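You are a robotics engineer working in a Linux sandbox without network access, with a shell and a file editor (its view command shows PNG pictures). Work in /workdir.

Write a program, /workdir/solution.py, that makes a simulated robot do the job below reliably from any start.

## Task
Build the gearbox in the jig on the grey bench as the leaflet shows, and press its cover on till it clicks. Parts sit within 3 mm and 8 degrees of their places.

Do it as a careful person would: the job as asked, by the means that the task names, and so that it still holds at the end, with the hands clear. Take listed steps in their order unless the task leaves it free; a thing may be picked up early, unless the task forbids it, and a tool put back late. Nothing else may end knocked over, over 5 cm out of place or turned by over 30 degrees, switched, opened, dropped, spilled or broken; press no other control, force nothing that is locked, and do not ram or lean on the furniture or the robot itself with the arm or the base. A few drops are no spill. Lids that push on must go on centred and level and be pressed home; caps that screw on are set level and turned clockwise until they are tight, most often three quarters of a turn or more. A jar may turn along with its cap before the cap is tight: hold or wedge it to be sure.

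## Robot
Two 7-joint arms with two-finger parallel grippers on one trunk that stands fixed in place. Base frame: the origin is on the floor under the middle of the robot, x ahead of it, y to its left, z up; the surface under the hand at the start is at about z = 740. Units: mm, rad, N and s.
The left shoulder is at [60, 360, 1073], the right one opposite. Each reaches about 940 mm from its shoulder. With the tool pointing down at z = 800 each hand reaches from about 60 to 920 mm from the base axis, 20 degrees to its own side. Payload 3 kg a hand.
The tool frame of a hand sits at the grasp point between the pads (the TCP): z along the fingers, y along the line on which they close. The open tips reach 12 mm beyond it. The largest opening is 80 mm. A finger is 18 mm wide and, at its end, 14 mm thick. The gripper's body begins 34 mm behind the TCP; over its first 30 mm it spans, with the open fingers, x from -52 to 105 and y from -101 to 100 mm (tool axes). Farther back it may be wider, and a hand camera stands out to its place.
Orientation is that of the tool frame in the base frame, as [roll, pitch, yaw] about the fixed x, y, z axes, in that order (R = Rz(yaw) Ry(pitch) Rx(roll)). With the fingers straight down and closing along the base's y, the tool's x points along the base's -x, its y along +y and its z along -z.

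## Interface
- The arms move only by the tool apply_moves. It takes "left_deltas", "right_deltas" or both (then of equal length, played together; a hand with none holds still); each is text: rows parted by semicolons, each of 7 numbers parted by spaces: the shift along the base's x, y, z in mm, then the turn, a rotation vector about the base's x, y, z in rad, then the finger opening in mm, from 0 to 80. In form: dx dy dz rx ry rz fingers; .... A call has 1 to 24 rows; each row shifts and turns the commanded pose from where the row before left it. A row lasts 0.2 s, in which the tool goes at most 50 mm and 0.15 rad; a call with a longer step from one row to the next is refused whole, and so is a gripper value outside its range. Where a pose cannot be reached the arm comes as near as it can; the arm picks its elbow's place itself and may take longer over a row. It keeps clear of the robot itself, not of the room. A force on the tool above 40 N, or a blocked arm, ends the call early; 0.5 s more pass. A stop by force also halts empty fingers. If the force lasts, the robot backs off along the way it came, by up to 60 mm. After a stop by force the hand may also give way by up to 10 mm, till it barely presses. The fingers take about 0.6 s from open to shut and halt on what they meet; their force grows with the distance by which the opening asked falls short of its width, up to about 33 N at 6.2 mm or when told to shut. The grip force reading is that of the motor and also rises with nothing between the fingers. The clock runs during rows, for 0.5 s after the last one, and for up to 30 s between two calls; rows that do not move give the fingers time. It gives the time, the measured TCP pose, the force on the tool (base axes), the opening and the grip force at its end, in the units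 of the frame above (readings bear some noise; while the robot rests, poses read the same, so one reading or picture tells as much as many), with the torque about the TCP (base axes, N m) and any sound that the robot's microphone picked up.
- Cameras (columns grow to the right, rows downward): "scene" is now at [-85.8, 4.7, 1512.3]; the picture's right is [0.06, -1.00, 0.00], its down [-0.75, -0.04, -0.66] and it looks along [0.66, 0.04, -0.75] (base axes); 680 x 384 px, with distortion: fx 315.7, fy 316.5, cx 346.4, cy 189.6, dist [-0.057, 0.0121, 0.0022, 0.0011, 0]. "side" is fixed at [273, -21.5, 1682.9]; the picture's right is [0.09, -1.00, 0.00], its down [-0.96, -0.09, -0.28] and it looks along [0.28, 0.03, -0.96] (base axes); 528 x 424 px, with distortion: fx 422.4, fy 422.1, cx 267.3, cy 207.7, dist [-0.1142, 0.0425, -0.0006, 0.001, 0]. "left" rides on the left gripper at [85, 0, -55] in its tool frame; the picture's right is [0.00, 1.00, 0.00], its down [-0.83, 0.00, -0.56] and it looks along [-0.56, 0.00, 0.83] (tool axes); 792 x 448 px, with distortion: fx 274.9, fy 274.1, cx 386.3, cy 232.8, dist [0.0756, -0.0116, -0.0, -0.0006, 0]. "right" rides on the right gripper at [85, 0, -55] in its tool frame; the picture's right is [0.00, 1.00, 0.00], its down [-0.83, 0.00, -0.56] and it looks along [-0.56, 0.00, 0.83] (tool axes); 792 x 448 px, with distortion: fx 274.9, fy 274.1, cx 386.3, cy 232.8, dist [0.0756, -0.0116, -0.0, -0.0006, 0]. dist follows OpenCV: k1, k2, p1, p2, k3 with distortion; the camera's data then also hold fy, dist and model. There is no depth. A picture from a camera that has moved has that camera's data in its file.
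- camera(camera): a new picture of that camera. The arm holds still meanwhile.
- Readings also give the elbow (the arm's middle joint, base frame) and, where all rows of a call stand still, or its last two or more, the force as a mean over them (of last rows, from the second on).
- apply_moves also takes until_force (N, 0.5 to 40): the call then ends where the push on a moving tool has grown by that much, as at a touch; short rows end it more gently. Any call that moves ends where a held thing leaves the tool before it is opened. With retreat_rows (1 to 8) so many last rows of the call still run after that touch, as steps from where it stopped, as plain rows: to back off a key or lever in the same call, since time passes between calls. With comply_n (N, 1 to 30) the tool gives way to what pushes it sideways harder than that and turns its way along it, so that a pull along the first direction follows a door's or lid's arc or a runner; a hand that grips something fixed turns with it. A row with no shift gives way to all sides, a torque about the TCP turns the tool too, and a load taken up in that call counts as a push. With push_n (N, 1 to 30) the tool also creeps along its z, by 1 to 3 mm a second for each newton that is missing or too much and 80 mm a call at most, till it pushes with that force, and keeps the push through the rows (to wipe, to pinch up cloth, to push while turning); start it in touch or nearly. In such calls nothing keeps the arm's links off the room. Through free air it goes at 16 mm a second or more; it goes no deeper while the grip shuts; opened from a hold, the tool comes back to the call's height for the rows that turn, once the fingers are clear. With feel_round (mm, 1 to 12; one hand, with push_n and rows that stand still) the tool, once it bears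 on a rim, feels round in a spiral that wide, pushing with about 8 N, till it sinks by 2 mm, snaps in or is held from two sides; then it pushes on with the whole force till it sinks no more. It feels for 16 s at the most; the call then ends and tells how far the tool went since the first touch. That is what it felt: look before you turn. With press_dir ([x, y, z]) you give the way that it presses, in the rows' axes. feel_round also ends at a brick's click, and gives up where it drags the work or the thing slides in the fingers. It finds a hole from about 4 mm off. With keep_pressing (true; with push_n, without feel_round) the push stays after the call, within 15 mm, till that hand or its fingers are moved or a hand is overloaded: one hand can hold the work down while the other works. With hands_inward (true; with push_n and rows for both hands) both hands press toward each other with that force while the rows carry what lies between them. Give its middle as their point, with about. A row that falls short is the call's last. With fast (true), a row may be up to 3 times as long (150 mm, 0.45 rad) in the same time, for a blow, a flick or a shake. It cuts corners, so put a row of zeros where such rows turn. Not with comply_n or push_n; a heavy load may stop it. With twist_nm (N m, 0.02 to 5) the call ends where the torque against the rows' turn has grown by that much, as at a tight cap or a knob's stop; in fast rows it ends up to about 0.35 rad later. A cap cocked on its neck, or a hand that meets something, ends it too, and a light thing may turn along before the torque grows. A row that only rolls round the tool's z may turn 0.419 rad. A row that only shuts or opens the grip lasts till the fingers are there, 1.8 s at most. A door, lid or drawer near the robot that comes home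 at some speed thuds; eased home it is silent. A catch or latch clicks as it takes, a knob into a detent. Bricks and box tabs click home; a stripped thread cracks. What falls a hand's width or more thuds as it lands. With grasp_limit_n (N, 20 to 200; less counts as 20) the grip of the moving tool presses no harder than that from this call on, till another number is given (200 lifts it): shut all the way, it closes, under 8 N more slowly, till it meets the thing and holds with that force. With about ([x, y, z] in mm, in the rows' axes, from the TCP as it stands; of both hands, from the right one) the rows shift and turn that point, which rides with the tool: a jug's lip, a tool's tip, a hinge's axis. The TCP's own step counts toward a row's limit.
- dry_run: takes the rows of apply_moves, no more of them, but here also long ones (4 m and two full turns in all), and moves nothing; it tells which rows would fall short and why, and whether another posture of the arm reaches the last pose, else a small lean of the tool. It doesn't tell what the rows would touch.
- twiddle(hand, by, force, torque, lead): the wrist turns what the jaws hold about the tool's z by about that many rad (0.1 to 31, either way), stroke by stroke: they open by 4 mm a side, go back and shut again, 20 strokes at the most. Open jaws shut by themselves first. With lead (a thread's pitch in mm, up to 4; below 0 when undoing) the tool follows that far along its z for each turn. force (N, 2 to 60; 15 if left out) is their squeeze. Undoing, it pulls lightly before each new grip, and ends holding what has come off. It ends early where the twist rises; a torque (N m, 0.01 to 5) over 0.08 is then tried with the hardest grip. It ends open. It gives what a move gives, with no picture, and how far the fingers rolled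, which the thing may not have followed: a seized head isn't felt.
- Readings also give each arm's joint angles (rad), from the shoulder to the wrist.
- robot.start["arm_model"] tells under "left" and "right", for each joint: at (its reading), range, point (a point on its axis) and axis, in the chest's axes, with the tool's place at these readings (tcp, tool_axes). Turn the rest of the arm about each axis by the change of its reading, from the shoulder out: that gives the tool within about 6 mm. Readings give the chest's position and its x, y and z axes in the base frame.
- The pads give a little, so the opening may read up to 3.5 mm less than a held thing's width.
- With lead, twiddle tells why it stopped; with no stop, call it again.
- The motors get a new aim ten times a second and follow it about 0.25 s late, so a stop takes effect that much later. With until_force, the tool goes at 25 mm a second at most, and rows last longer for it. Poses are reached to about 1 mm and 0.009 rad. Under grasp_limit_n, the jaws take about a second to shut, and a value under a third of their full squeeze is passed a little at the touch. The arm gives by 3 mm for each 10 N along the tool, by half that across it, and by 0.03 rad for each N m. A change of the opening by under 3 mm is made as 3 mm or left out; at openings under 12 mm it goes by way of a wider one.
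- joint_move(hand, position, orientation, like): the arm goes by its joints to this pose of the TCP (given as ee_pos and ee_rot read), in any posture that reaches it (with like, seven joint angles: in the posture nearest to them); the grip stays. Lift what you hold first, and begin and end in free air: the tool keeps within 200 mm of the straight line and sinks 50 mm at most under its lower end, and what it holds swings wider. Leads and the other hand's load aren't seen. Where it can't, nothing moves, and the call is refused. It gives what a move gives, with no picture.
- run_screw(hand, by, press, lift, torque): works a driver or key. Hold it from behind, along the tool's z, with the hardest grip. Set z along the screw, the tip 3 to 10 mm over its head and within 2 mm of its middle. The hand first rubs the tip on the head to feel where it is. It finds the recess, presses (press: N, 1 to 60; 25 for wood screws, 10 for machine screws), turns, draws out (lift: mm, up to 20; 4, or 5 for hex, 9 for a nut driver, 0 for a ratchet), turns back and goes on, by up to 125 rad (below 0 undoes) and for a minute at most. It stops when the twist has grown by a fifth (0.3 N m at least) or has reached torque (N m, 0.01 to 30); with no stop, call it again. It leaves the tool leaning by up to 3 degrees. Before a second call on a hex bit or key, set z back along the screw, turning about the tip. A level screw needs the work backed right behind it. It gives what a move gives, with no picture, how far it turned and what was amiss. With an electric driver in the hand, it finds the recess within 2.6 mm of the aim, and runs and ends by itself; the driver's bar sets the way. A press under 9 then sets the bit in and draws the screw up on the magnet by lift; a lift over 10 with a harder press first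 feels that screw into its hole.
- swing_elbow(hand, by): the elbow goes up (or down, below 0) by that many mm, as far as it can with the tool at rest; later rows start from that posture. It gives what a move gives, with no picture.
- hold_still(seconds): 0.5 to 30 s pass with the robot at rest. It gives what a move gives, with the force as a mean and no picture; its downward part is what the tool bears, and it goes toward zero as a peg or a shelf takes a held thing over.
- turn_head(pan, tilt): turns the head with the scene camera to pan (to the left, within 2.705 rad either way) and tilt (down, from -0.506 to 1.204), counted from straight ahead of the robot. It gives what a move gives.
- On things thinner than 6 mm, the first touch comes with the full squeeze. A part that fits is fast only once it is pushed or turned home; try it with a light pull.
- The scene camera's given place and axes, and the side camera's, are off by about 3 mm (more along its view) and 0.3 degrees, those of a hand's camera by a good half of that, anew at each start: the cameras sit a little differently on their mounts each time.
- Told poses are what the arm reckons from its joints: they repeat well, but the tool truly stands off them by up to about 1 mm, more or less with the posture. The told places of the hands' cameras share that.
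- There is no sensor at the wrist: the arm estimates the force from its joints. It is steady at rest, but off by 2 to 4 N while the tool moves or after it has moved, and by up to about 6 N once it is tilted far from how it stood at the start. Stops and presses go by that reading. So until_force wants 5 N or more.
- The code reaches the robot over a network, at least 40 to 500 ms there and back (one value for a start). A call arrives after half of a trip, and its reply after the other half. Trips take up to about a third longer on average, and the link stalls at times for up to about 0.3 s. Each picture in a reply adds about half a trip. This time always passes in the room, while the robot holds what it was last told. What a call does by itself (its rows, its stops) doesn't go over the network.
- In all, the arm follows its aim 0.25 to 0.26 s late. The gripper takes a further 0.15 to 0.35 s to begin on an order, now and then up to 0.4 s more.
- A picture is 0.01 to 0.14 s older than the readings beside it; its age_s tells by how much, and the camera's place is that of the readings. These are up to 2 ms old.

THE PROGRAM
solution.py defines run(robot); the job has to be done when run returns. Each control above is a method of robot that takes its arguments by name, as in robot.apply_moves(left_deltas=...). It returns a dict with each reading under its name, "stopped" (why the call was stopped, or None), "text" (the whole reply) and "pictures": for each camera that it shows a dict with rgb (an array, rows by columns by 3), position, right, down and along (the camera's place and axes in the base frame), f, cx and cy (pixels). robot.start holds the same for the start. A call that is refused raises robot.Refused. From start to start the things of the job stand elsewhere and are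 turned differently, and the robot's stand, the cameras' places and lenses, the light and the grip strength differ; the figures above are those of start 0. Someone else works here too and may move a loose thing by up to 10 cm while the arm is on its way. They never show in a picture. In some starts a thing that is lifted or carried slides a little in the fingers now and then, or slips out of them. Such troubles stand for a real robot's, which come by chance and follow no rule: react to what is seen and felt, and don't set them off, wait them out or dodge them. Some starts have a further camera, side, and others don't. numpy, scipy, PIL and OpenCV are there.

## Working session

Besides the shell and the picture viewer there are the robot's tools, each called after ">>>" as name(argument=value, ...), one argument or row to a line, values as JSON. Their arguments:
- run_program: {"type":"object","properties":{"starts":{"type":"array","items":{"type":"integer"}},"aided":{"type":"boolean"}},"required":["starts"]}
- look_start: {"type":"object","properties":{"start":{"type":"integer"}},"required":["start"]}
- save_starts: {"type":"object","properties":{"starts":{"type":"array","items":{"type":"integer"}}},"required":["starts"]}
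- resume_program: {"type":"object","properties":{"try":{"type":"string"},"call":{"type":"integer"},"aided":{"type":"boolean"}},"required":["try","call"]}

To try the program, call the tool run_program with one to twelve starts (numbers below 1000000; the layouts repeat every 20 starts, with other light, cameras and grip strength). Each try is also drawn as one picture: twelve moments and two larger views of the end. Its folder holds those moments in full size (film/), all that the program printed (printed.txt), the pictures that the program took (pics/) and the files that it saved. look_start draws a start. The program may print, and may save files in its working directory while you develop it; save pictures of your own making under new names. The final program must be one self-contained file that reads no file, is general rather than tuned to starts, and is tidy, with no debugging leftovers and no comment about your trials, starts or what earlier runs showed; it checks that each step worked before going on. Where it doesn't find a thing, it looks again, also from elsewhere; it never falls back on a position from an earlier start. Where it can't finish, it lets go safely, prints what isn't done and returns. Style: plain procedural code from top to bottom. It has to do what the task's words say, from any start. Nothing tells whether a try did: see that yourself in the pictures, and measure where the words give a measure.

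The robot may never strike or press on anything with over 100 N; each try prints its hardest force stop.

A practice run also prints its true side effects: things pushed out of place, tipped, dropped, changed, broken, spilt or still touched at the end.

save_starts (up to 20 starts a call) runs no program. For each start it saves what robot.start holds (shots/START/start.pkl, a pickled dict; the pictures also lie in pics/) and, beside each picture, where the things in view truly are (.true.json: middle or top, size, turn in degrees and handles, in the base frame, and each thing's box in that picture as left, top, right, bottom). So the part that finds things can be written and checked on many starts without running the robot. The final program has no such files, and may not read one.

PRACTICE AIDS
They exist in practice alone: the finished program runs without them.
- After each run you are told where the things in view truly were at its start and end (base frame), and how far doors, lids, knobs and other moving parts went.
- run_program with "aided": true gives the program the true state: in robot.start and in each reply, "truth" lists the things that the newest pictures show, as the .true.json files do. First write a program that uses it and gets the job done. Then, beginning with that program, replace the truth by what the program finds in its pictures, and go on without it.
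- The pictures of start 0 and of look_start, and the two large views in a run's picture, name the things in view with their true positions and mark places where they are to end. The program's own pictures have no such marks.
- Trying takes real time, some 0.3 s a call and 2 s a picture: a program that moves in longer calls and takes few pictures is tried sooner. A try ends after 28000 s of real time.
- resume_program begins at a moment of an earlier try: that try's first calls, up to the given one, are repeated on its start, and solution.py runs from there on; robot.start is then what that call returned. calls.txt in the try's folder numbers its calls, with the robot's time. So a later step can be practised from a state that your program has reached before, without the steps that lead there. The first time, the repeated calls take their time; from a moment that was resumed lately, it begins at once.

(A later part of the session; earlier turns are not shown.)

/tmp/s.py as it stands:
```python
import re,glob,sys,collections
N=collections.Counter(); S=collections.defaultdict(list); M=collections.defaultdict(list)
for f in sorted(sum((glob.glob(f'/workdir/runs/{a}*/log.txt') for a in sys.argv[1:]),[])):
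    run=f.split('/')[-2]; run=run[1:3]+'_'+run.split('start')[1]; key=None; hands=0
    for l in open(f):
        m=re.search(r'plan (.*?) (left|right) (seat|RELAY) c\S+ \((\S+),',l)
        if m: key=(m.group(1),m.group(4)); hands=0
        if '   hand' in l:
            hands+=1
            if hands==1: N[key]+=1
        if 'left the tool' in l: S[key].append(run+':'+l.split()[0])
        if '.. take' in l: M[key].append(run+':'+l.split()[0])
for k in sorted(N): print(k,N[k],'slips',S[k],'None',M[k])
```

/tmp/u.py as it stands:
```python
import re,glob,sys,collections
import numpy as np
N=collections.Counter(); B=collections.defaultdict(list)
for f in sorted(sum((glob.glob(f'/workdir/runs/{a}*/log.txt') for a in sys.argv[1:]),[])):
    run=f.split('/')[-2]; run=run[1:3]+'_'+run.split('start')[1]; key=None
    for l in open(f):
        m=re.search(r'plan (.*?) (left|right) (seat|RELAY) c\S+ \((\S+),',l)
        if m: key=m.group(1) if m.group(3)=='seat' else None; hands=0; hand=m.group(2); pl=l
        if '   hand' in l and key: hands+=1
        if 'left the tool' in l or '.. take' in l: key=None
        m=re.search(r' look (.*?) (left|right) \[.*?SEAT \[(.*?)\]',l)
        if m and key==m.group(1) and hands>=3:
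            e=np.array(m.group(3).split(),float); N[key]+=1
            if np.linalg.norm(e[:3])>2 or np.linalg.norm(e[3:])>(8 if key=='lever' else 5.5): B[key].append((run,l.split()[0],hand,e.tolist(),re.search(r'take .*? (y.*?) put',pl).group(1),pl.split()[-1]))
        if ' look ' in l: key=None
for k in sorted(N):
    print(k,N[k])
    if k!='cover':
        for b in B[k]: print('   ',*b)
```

```bash
cd /workdir; cat dev/motion.py; sed -n 214,240p runs/089_start145/calls.txt | cut -c1-260; ls runs/089_start145 runs/089_start145/film; cat /tmp/k.py; cat /tmp/q.py; cat /tmp/r.py
```

```text
# ---------------------------------------------------------------- moving

PARKING = {"left": (380, 420, 1000), "right": (330, -600, 950)}


def tool(hand):
    frame = shift(*state["readings"][hand + "_ee_pos"])
    frame[:3, :3] = Rotation.from_euler("xyz", state["readings"][hand + "_ee_rot"]).as_matrix()
    return frame


def opening(hand):
    return state["readings"][hand + "_finger_gap"]


def gaps_of(hand):
    return (round(opening(hand)),) * 2


def push_on(hand):
    return np.linalg.norm(state["readings"][hand + "_wrist_force"])


def holding(hand, width):
    return state["readings"][hand + "_finger_force"] > 5 and max(0.5, width - 3.7) < opening(hand) < width + 1


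def upright(x, y, z, yaw=0.0):
    return shift(x, y, z) @ turn("z", yaw) @ DOWN


def steps(start, end, pace):
    """The straight way from start to end in equal steps: their count, and the shift and turn of each."""
    travel = end[:3, 3] - start[:3, 3]
    twist = Rotation.from_matrix(end[:3, :3] @ start[:3, :3].T).as_rotvec()
    count = int(max(1, np.ceil(np.linalg.norm(travel) / pace), np.ceil(np.linalg.norm(twist) / 0.14)))
    return count, travel / count, twist / count


def deltas(hand, rows):
    return {hand + "_deltas": "; ".join(" ".join("%.5f" % value for value in row) for row in rows)}


def play(hand, rows, **options):
    for first in range(0, len(rows), 24):
        state["readings"] = state["robot"].apply_moves(**deltas(hand, rows[first:first + 24]), **options)
        state["sounds"] += str(state["readings"].get("heard") or "")
        if state["readings"]["stopped"]:
            return False
    return True


def go(hand, *frames, pace=40.0, **options):
    """Moves through the frames in straight lines. Returns whether the hand got there unhindered."""
    rows, start, gap = [], state["aim"][hand], state["gap"][hand]
    if np.any(np.abs(difference(start, tool(hand))) > [1.5] * 3 + [0.015] * 3):
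        start = tool(hand)
    for frame in frames:
        count, travel, twist = steps(start, frame, pace)
        rows += [[*travel, *twist, gap]] * count + [[0] * 6 + [gap]]
        start = frame
    arrived = play(hand, rows, **options) and np.all(np.abs(difference(start, tool(hand))) < [4] * 3 + [0.04] * 3)
    state["aim"][hand] = start if arrived else tool(hand)
    return arrived


def grip(hand, gap):
    state["gap"][hand] = gap
    play(hand, [[0] * 6 + [gap]] * 2)
    return opening(hand)


def settle(hand, held, goal, within):
    """Brings held (a frame in the tool's axes) to goal, to within so many mm along the goal's axes.

    The joints move in small steps, so slightly different aims are tried till one lands well.
    """
    bias = np.zeros(6)
    for attempt in range(40):
        dither = state["random"].uniform(-1, 1, 6) * [0.2, 0.2, 0.2, 0.005, 0.005, 0.005] * (attempt > 0)
        if not go(hand, nudged(goal, bias + dither) @ inverse(held), pace=8) or push_on(hand) > 10:
            return False
        error = difference(goal, tool(hand) @ held)
        if np.all(np.abs(error[:3]) <= np.array(within) * (1 + attempt / np.array([25, 25, 10]))):
            return True
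        bias = np.clip(bias - error / (attempt + 3), *np.outer([-1, 1], [1.5, 1.5, 0.7] + [0.015] * 3))
    return False


def swing(hand, start, end):
    """Frames on the way from start to end, such that the wrist turns within its range and a leaning tool is righted."""
    first, last = wrist_angle(hand, start), wrist_angle(hand, end)
    far = abs(last - first + bearing(hand, end) - bearing(hand, start)) > 100
    frames = []
    for share in np.linspace(0, 1, 4)[[start[2, 2] > -0.87, far, far, end[2, 2] > -0.87]]:
        frame = shift(*(start[:3, 3] + share * (end[:3, 3] - start[:3, 3]))) @ DOWN
        frames.append(frame @ turn("z", wrist_angle(hand, frame) - first - share * (last - first)))
    return frames + [end]


def way_room(hand, frames, pieces):
    """The least room that the hand has on its way through the frames."""
    least, start = 5.0, tool(hand)
    for frame in frames:
        count, travel, twist = steps(start, frame, 20)
        for k in range(1, count + 1):
            between = spin(k * twist) @ start
            between[:3, 3] = start[:3, 3] + k * travel
            least = min(least, room(between, gaps_of(hand), pieces))
        start = frame
    return least


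def travel(hand, goal, without=None):
    """Goes to goal over the things on the bench, drawing back from tall ones where it has to."""
    start, pieces, ways = tool(hand), obstacles(without), []
    for back, height in ((0, 800), (0, 840), (50, 840), (100, 860), (170, 880)):
        up, over = (shift(z=max(0.0, height - frame[2, 3])) @ frame for frame in (start, goal))
        frames = [up, shift(-back) @ up] + swing(hand, shift(-back) @ up, shift(-back) @ over) + [over, goal]
        frames = [frame for frame, last in zip(frames, [start] + frames) if np.abs(frame - last).max() > 1e-6]
        ways.append((way_room(hand, frames, pieces), frames))
        if ways[-1][0] >= min(5.0, room(goal, gaps_of(hand), pieces)) - 0.5:
            break
    least, frames = max(ways, key=lambda way: way[0])
    return least > -2 and go(hand, *frames)


def in_reach(hand, goal):
    rows, start = [], tool(hand)
    for frame in swing(hand, start, shift(z=50) @ goal) + [goal]:
        count, travel, twist = steps(start, frame, 40)
        rows.append([*count * travel, *count * twist, state["gap"][hand]])
        start = frame
    return "short" not in state["robot"].dry_run(**deltas(hand, rows))["text"]


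def park(hand):
    """Takes the hand aside. An arm that has wound itself up gets its first posture back there."""
    joints = hand + "_joint angles"
    home = state["robot"].start[joints]
    if travel(hand, upright(*PARKING[hand])) and abs(state["readings"][joints][2] - home[2]) < 0.8:
        return
    go(hand, shift(z=max(0.0, 900 - tool(hand)[2, 3])) @ tool(hand))
    with suppress(state["robot"].Refused):
        state["readings"] = state["robot"].joint_move(
            hand=hand, position=list(PARKING[hand]), orientation=[np.pi, 0, np.pi], like=list(home))
        state["aim"][hand] = tool(hand)


def use(hand):
    """Clears the work area of the other hand."""
    state["hand"] = hand
    for other, place in PARKING.items():
        if other != hand and np.linalg.norm(tool(other)[:3, 3] - place) > 10:
            park(other)


# ---------------------------------------------------------------- looking

def take_picture(camera):
    return state["robot"].camera(camera=camera)["pictures"][camera]


def look(hand):
    return make_view(take_picture(hand), tool(hand) @ state["mount"][hand], placed(fingers(opening(hand)), tool(hand)))


def look_from_head(pan, tilt):
    state["readings"] = state["robot"].turn_head(pan=pan, tilt=tilt)
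    picture = take_picture("scene")
    camera = shift(*picture["position"])
    camera[:3, :3] = np.transpose([picture["right"], picture["down"], picture["along"]])
    return make_view(picture, camera)


def calibrate(hand):
    shots = []
    for gap in (25, 80):
        grip(hand, gap)
        shots.append((take_picture(hand), opening(hand)))
    state["mount"][hand], share = fit_mount(shots)
    return share


def open_wide(hand):
    """Takes the fingers out of the camera's way, high enough not to sweep anything aside."""
    use(hand)
    if opening(hand) < 75:
        go(hand, shift(z=max(0.0, 800 - tool(hand)[2, 3])) @ tool(hand))
        grip(hand, 80)


def survey(x, offset):
    """Pictures of the whole work area from both hands."""
    views = []
    for hand, side in (("left", 1), ("right", -1)):
        open_wide(hand)
        for frame in [shift(x, side * (y + offset), 890) @ turn("y", 15) @ DOWN for y in (400, 280, 160, 40)] + [
                upright(x - 40, side * 130, 900)]:
            if travel(hand, frame):
                views.append(look(hand))
    return views


def viewpoints(hand, spot, yaw):
    """Three poses from which the hand sees the spot closely, turned as nearly to yaw as there is room for."""
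    pieces = obstacles()
    choices = sorted((abs(twist) / 30 + back / 20 + rise / 15, twist, back, rise)
                     for twist in range(-150, 181, 30) for back in range(0, 126, 25) for rise in (0, 25))
    for _, twist, back, rise in choices:
        place = shift(*spot[:2], max(spot[2], BENCH + 12) + 35 + rise) @ turn("z", yaw + twist)
        frames = [place @ shift(x - back, y) @ DOWN for x, y in ((0, -40), (0, 40), (15, 0), (40, 0), (65, 0))]
        usable = list(takewhile(lambda frame: strain(hand, frame) < 1 and room(frame, (80, 80), pieces) > 3, frames))
        if len(usable) > 2:
            return usable[:2] + usable[-1:]
    return []


def look_round(hand, spot, yaw):
    open_wide(hand)
    return [look(hand) for frame in viewpoints(hand, spot, yaw) if travel(hand, frame)]
214 332.8 s camera
215 337.6 s dry_run
216 337.9 s dry_run
217 339.9 s apply_moves
218 342.1 s apply_moves
219 342.4 s camera
220 344.3 s apply_moves
221 345.5 s apply_moves
222 346.7 s apply_moves
223 347.9 s apply_moves
224 349.1 s apply_moves
225 350.5 s apply_moves
226 352.1 s apply_moves
227 353.7 s apply_moves
228 354.1 s dry_run
229 354.3 s dry_run
230 355.5 s apply_moves
231 357.9 s apply_moves
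232 359.7 s apply_moves
233 359.9 s camera
234 362.5 s apply_moves
235 362.8 s camera
236 365.2 s apply_moves
237 365.4 s camera
238 370.1 s apply_moves
239 370.4 s camera
240 372.1 s apply_moves
runs/089_start145:
calls.txt
film
film.png
keep.pkl
log.txt
pics
printed.txt
solution.py

runs/089_start145/film:
00_0s.png
01_23s.png
02_42s.png
03_98s.png
04_117s.png
05_147s.png
06_174s.png
07_218s.png
08_255s.png
09_318s.png
10_374s.png
11_462s.png
import sys; sys.path.insert(0,'/workdir/dev')
from data import *
ims=[];lab=[]
for a in sys.argv[1:]:
    run,calls=a.split(':'); K=kept(run)
    for c in calls.split(','):
        seat=c.endswith('s'); c=int(c.rstrip('s'))
        for k in K:
            if k['call']==c:
                n=k['name']; F=k['housing']@SEATS[n] if seat else k['frame']; e=140 if n=='cover' else 50
                for v in k['views']:
                    ims.append(over(v,MODELS[n],F,e,e*.8,300/e,around=known_of(k),right=v['camera'][:3,0])); lab.append(f'{c} {n}')
sheet(ims,5 if len(ims)%3 else 3 if len(ims)<10 else 6,labels=lab)
import sys; sys.path.insert(0,'/workdir/dev')
from data import *
import time
exec(open('/workdir/dev/find.py').read())
exec(open('/workdir/dev/plan.py').read())
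np.set_printoptions(precision=1,suppress=True,linewidth=200)
def descr(F): return '%s yaw %d tilt %d/%d'%(F[:3,3],heading(F[:3,1])-90,np.degrees(np.arcsin(F[2,0])),np.degrees(np.arcsin(F[2,1])))
for a in sys.argv[1:]:
    run,c=a.split(':'); k=[k for k in kept(run) if k['call']==int(c)][-1]; n=k['name']; H=k['housing']
    L=placed(LEAFLET,leaf(k['truth'])@shift(-3)) if 'gearbox leaflet' in k['truth'] else []
    state.update(housing=H,edge=H[0,3]-368,doubts=[],clutter=[],leaflets=L,parts=dict(k['parts'])); state['parts'][n]=k['frame']
    t0=time.time(); p=choose(n,None,np.linalg.norm((k["frame"]-H)[:2,3])<55); t1=time.time()
    print(a,n,'%.1fs'%(t1-t0),p and ('%.1f'%p['cost'],p['gaps'],descr(p['take']),'room %.1f'%room(p['take'],p['gaps'],obstacles(n)), (p['take']@shift(p['aside']))[:3,3]))
    s=choose_nudge(n); print('   nudge %.1fs'%(time.time()-t1),s and (descr(s[1]),(s[2]-s[1])[:2,3]), 'part',k['frame'][:3,3])
import sys; sys.path.insert(0,'/workdir/dev')
from data import *
exec(open('/workdir/dev/find.py').read())
exec(open('/workdir/dev/plan.py').read())
np.set_printoptions(precision=1,suppress=True,linewidth=200)
for a in sys.argv[1:]:
    run,c=a.split(':'); k=[k for k in kept(run) if k['call']==int(c)][-1]; n=k['name']; H=k['housing']
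    L=placed(LEAFLET,leaf(k['truth'])@shift(-3)) if 'gearbox leaflet' in k['truth'] else []
    state.update(housing=H,edge=H[0,3]-368,doubts=[],clutter=[],leaflets=L,parts=dict(k['parts'])); state['parts'][n]=F=k['frame']
    P=obstacles(n); print(a,'ends',carry(inverse(H)@F,[(0,-10,0),(0,10,0)]).ravel())
    res=[]
    for h in GRIPS[n]:
        T=F@h['take']
        if T[2,2]<-.6 and h['slant']<=10:
            g=(h['width'],h['span']+3.5); res.append((room(T,g,P),h,T,g))
    res.sort(key=lambda r:-r[0])
    for r,h,T,g in res[:4]:
        p=min(P,key=lambda p:room(T,g,[p]))
        print('  %.2f'%r,h['width'],'c%.1f'%h['cost'],'tip',carry(inverse(H)@T,(0,0,12)),'z',(inverse(H)@T)[:3,2],p['colour'],'strain',[round(float(strain(s,T)),1) for s in SHOULDERS])
```

```bash
cd /workdir; grep -h final runs/089*/log.txt; python3 /tmp/s.py 089; python3 /tmp/u.py 089; cat dev/log.py
```

```text
 540  714 final mot[-1  0  0  1  0] cro[-2  0  0  0  0] spu[ 0  0  0 -1  0] cam[0 0 0 0 0] plu[0 0 0 1 0] lev[-1  0  1  0  0] cov[-1  0 -1  0  0]
 306  462 final mot[ 0  0  0 -1  0] cro[ 0  0  0 -1  0] spu[-1  1  0 -1  0] cam[-391 -248  242   45    0] plu[104 -40   3   0   0] lev[-82 -45 -10 -43  53] cov[166  16 -21  -4   0]
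 822 1429 final mot[-1  0  0  1  0] cro[0 0 0 0 0] spu[0 0 0 1 0] cam[-2  0  0  0  0] plu[-1  0  0  0  0] lev[-1  1  1  0  0] cov[-1  0 -1  0  0]
 497  628 final mot[-1 -1  0  0  0] cro[-2 -1  0  0  0] spu[0 0 0 1 0] cam[ 0 -1  0  0  0] plu[-1 -1  0  2  0] lev[-1  0  1 -2  0] cov[-1 -1 -1  0  0]
 577  771 final mot[-1 -1  0  0  0] cro[ 0  0  0 -1  0] spu[ 0 -1  0 -1  0] cam[ 0 -1  0 -2  0] plu[ 0 -1  0  0  0] lev[-1  0  1  0  0] cov[-1 -1 -1  0  0]
 509  702 final mot[1 0 0 1 0] cro[0 0 0 0 0] spu[0 1 0 0 0] cam[2 0 0 1 0] plu[1 0 0 0 0] lev[1 1 1 1 0] cov[ 1  0 -1  0  0]
 522  868 final mot[ 0 -1  0  0  0] cro[ 0 -1  0  0  0] spu[0 0 0 0 0] cam[0 0 0 0 0] plu[-1 -1  0  3  0] lev[-1  0  1  0  0] cov[ 0  0 -1  0  0]
 626  902 final mot[-1  0  0  1  0] cro[ 0  0  0 -1  0] spu[-1  1  0  1  0] cam[-2  0  0  0  0] plu[0 0 0 0 0] lev[-1  1  1  0  0] cov[-1  0 -1  0  0]
 552  774 final mot[-1  0  0  0  0] cro[0 0 0 0 0] spu[ 1  1  0 -1  0] cam[0 1 0 1 0] plu[0 1 0 0 0] lev[0 1 1 0 0] cov[ 0  1 -1 -1  0]
 484  633 final mot[-1  0  0  0  0] cro[0 0 0 0 0] spu[-1  0  0  0  0] cam[0 0 0 0 0] plu[0 0 0 0 0] lev[-1  1  1 -1  0] cov[-1  0 -1  0  0]
 501  760 final mot[-1  0  0  0  0] cro[-2  1  0  0  0] spu[-1  1  0 -1  0] cam[0 0 0 0 0] plu[-1  0  0  0  0] lev[-1  1  1  0  0] cov[-1  0 -1  0  0]
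 605  974 final mot[-1  0  0  0  0] cro[0 0 0 0 0] spu[0 1 0 0 0] cam[0 1 0 0 0] plu[0 1 0 0 0] lev[-1  1  1  1  0] cov[-1  0 -1  0  0]
('cam gear', '11.7') 12 slips [] None []
('cam gear', '12.2') 15 slips ['89_151:301', '89_151:363'] None ['89_145:227', '89_147:259']
('cover', '24') 12 slips [] None []
('cover', '72.1') 5 slips [] None []
('crown gear', '13.8') 5 slips [] None []
('crown gear', '2.2') 13 slips [] None []
('lever', '13') 1 slips [] None []
('lever', '28.6') 1 slips [] None []
('lever', '6.4') 13 slips [] None []
('motor', '20') 16 slips ['89_146:62', '89_146:175'] None []
('plunger', '30') 3 slips ['89_175:360'] None ['89_175:316']
('plunger', '7.5') 12 slips ['89_175:292'] None ['89_175:294']
('spur gear', '1.5') 1 slips [] None ['89_149:199']
('spur gear', '2.3') 12 slips [] None []
cam gear 11
cover 11
crown gear 12
lever 11
motor 12
plunger 11
spur gear 12
    89_149 189 left [-0.1, 0.8, 1.9, 10.1, -0.0, -0.2] y-89 p0 r0 4.5


# DEBUG
import pickle, time
np.set_printoptions(precision=1, suppress=True, linewidth=170)
LOG, TR, KEEP = [], {}, []
NAMES = {'motor': 'pinion motor', 'crown gear': 'yellow crown gear', 'spur gear': 'blue spur gear', 'cam gear': 'green cam gear', 'plunger': 'white plunger', 'lever': 'black lever', 'cover': 'labelled cover', 'housing': 'open housing'}
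CALLS = [0]
def log(*a):
    with open('log.txt', 'a') as f: print('%4d %4.0f' % (CALLS[0], state['readings']['t']), *a, file=f)
def dd(a, b):
    d = difference(a, b); d[3:] *= 57.3; return d
def take_picture(camera):
    r = state["robot"].camera(camera=camera)
    for t in r.get('truth', []): TR[t['name']] = t
    return r["pictures"][camera]
def tr(name, F=None):
    t = TR.get(NAMES[name])
    if not t: return ''
    return 'T%s y%d t%d' % (np.array(t['centre']) - middle_of(name, F) if F is not None else np.array(t['centre']), t['yaw'], t['tilt'])
def keep(tag, views, name, frame, **k):
    with open('keep.pkl', 'ab') as f:
        pickle.dump(dict(tag=tag, views=[dict(v, maps={}, rgb=cv2.imencode('.png', v['rgb'])[1]) for v in views], name=name, frame=frame, housing=state['housing'], parts=dict(state['parts']), truth=dict(TR), call=CALLS[0], **k), f)
def descr(F):
    return '%s y%d p%d r%d' % (F[:3, 3], (yaw_of(F) + 180) % 360 - 180, np.degrees(np.arcsin(F[2, 0])), np.degrees(np.arcsin(F[2, 1])))
def note(name, hand, views, found, guess):
    F, s = max(found, key=lambda r: r[1])
    e = dd(state['housing'] @ SEATS[name], F)
    log('look', name, hand, ['%.2f' % r[1] for r in found], 'SEAT %s' % e if np.linalg.norm(e[:3]) < 15 else 'at %s moved %s' % (F[:3, 3], dd(guess, F)), tr(name, F), 'H', state['housing'][:3, 3])
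    keep('look', views, name, F, guess=guess)
def note_hand(name, hand, view, frame, seen, share):
    sight = unit(middle_of(name, frame) - view["camera"][:3, 3]); d = middle_of(name, seen) - middle_of(name, frame)
    r = view['camera'][:3, 0]; extra = ''
    H = state['housing']
    if np.linalg.norm(frame[:2, 3] - H[:2, 3]) < 45 and name != 'cover':
        around = placed(JIG, H) + placed(MODELS[name], frame) + [p for n, f in state['parts'].items() for p in placed(MODELS[n], f)]
        H2, s2 = fit(HOUSING, H, [view], (2, 2, .01, .01, .01, 1), around=around, spacing=1)
        extra = 'Hagain %s %.2f' % (dd(H @ shift(SEATS[name][0, 3]), H2 @ shift(SEATS[name][0, 3]))[[0, 1, 5]], s2)
    log('   hand', np.array([d @ r, d @ np.cross(sight, r), d @ sight]), dd(frame, seen)[3:], '%.2f' % share, 'gap', opening(hand), tr(name, frame), extra)
    keep('hand', [view], name, frame, tool=tool(hand), seen=seen)
def note_plan(name, p):
    if p is None: log('NO PLAN', name)
    else: log('plan', name, p['hand'], 'seat' if p['seats'] else 'RELAY', 'c%.1f' % p['cost'], p['gaps'], 'take', descr(p['take']), 'put', descr(p['put']), 'drop %.1f' % (p['put'] @ inverse(p['held']) - state['housing'] @ SEATS[name])[2, 3])
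def note_press(hand, force):
    log('press', force, '%.1f' % (tool(hand)[2, 3] - state['housing'][2, 3] - TIP), state['readings'].get('heard'), state['readings'][hand + '_wrist_force'])
class Spy:
    def __init__(self, robot): self.robot = robot; self.start = robot.start; self.Refused = robot.Refused
    def __getattr__(self, key):
        def call(**k):
            r = getattr(self.robot, key)(**k); CALLS[0] += 1
            if r.get('stopped') or r.get('heard'): log('!!', key, {a: b for a, b in k.items() if 'deltas' not in a}, r.get('stopped'), r.get('heard'))
            return r
        return call
def wrap(name, show=lambda r: not r):
    f = globals()[name]
    def g(*a, **k):
        r = f(*a, **k)
        if show(r): log('..', name, [x for x in a if isinstance(x, (str, int))], r if np.isscalar(r) or r is None else '')
        return r
    globals()[name] = g
for n in ('travel', 'settle', 'in_reach', 'look_at', 'fit_housing'): wrap(n)
wrap('take', lambda r: r is None); wrap('search', lambda r: True); wrap('nudge', lambda r: True); wrap('drag_plunger', lambda r: True); wrap('calibrate', lambda r: True)
_ready = get_ready
def get_ready():
    r = _ready()
    t = TR.get('gearbox leaflet')
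    if t:
        L = shift(*t['centre'][:2], 740) @ turn('z', t['yaw'] + 90) @ shift(-96.5)
        log('leaflet', [carry(inverse(L), p['corners'][[0, 3]])[:, :2].ravel() for p in state['leaflets']])
    log('ready', [n for n in MODELS if n not in state['parts'] or NAMES[n] in TR and np.linalg.norm(np.array(TR[NAMES[n]]['centre']) - middle_of(n, state['parts'][n])) > 5], len(state['clutter']))
    return r
_run = run
def run(robot):
    t0 = time.time()
    _run(Spy(robot))
    T = dict(TR); T.update({t['name']: t for t in state['readings'].get('truth', [])})
    if all(n in T for n in NAMES.values()):
        H = shift(*T['open housing']['centre']) @ turn('z', T['open housing']['yaw']) @ shift(z=6)
        log('final', *['%s%s' % (n[:3], np.r_[carry(inverse(H), T[NAMES[n]]['centre']) - middle_of(n, SEATS[n]), (T[NAMES[n]]['yaw'] - T['open housing']['yaw'] + 90) % 180 - 90, T[NAMES[n]]['tilt'] * ('gear' not in n)].round().astype(int)) for n in MODELS])
    log('end', round(time.time() - t0))
```

```bash
cd /workdir; ls runs/089_start145/pics | sed -n 60,110p | tr '\n' ' '; python3 /tmp/k.py 089_start145:214,219,237 2>&1 | tail -3
```

```text
107_left.png 109_left.json 109_left.png 114_left.json 114_left.png 116_left.json 116_left.png 118_left.json 118_left.png 121_left.json 121_left.png 123_left.json 123_left.png 125_left.json 125_left.png 131_left.json 131_left.png 138_left.json 138_left.png 142_left.json 142_left.png 152_left.json 152_left.png 154_left.json 154_left.png 156_left.json 156_left.png 161_left.json 161_left.png 163_left.json 163_left.png 165_left.json 165_left.png 168_left.json 168_left.png 170_left.json 170_left.png 172_left.json 172_left.png 177_left.json 177_left.png 182_left.json 182_left.png 185_left.json 185_left.png 199_left.json 199_left.png 202_left.json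 202_left.png 204_left.json 204_left.png 
```

```bash
cd /workdir; ls runs/089_start145/pics | grep png | tr '\n' ' '; grep -n camera runs/089_start145/calls.txt | awk '{print NR":"$1}' | tr '\n' ' '
```

```text
000_left.png 000_right.png 000_scene.png 000_side.png 006_left.png 008_left.png 013_right.png 016_right.png 019_scene.png 021_left.png 023_left.png 026_left.png 028_left.png 030_left.png 034_right.png 036_right.png 039_right.png 041_right.png 044_right.png 050_left.png 053_left.png 055_left.png 059_left.png 061_left.png 064_left.png 070_left.png 078_left.png 084_left.png 105_left.png 107_left.png 109_left.png 114_left.png 116_left.png 118_left.png 121_left.png 123_left.png 125_left.png 131_left.png 138_left.png 142_left.png 152_left.png 154_left.png 156_left.png 161_left.png 163_left.png 165_left.png 168_left.png 170_left.png 172_left.png 177_left.png 182_left.png 185_left.png 199_left.png 202_left.png 204_left.png 208_left.png 210_left.png 213_left.png 218_left.png 223_left.png 235_left.png 237_left.png 239_left.png 241_left.png 243_left.png 245_left.png 251_left.png 266_left.png 268_left.png 270_left.png 272_left.png 274_left.png 277_left.png 279_left.png 281_left.png 284_right.png 286_right.png 288_right.png 290_right.png 292_right.png 296_left.png 298_left.png 300_left.png 302_left.png 304_left.png 307_right.png 309_right.png 312_right.png 314_right.png 316_right.png 321_left.png 323_left.png 325_left.png 327_left.png 330_left.png 333_right.png 335_right.png 337_right.png 339_right.png 341_right.png 1:5:5 2:7:7 3:11:11 4:13:13 5:16:16 6:18:18 7:20:20 8:22:22 9:24:24 10:26:26 11:29:29 12:31:31 13:33:33 14:35:35 15:37:37 16:42:42 17:44:44 18:46:46 19:49:49 20:51:51 21:53:53 22:58:58 23:65:65 24:69:69 25:87:87 26:89:89 27:91:91 28:95:95 29:97:97 30:99:99 31:101:101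 32:103:103 33:105:105 34:110:110 35:117:117 36:120:120 37:129:129 38:131:131 39:133:133 40:137:137 41:139:139 42:141:141 43:143:143 44:145:145 45:147:147 46:152:152 47:156:156 48:159:159 49:172:172 50:174:174 51:176:176 52:180:180 53:182:182 54:184:184 55:189:189 56:193:193 57:204:204 58:206:206 59:208:208 60:210:210 61:212:212 62:214:214 63:219:219 64:233:233 65:235:235 66:237:237 67:239:239 68:241:241 69:243:243 70:245:245 71:247:247 72:250:250 73:252:252 74:254:254 75:256:256 76:258:258 77:261:261 78:263:263 79:265:265 80:267:267 81:269:269 82:272:272 83:274:274 84:276:276 85:278:278 86:280:280 87:285:285 88:287:287 89:289:289 90:291:291 91:293:293 92:296:296 93:298:298 94:300:300 95:302:302 96:304:304 
```

View /tmp/a.png

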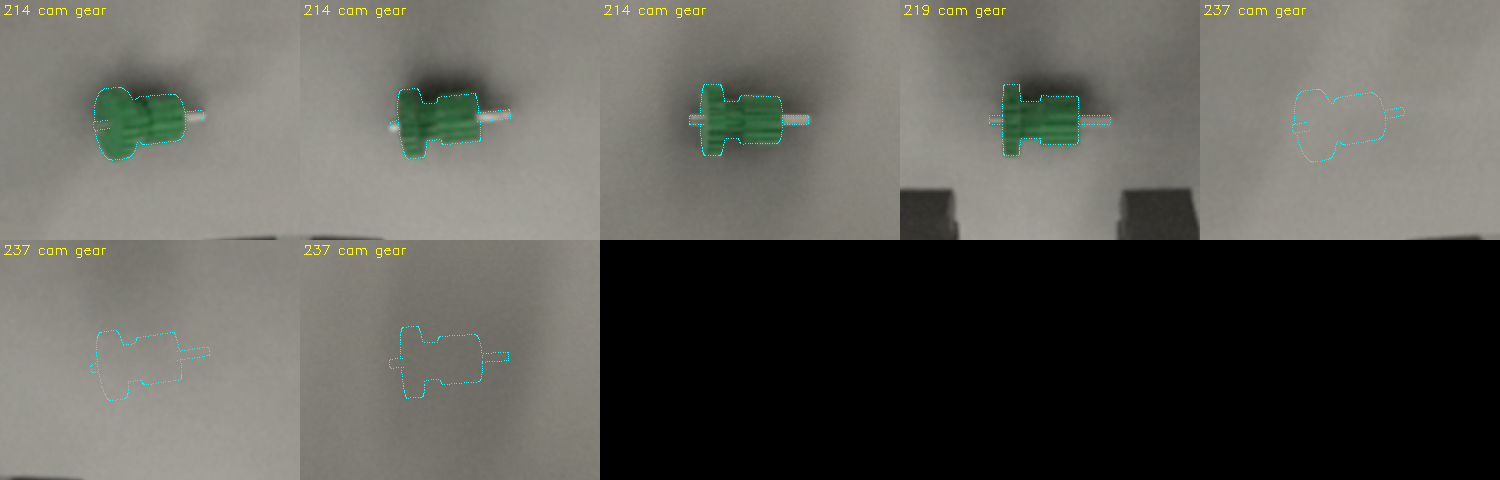

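```bash
cd /workdir; python3 -c "
import cv2,numpy as np
ims=[cv2.imread('runs/089_start145/pics/%s_left.png'%n) for n in ('241','243','251','266','268','330')]
ims=[cv2.resize(i,None,fx=.8,fy=.8) for i in ims]
cv2.imwrite('/tmp/a.png',np.vstack([np.hstack(ims[:2]),np.hstack(ims[2:4]),np.hstack(ims[4:])]))"
```

```text
(no output)
```

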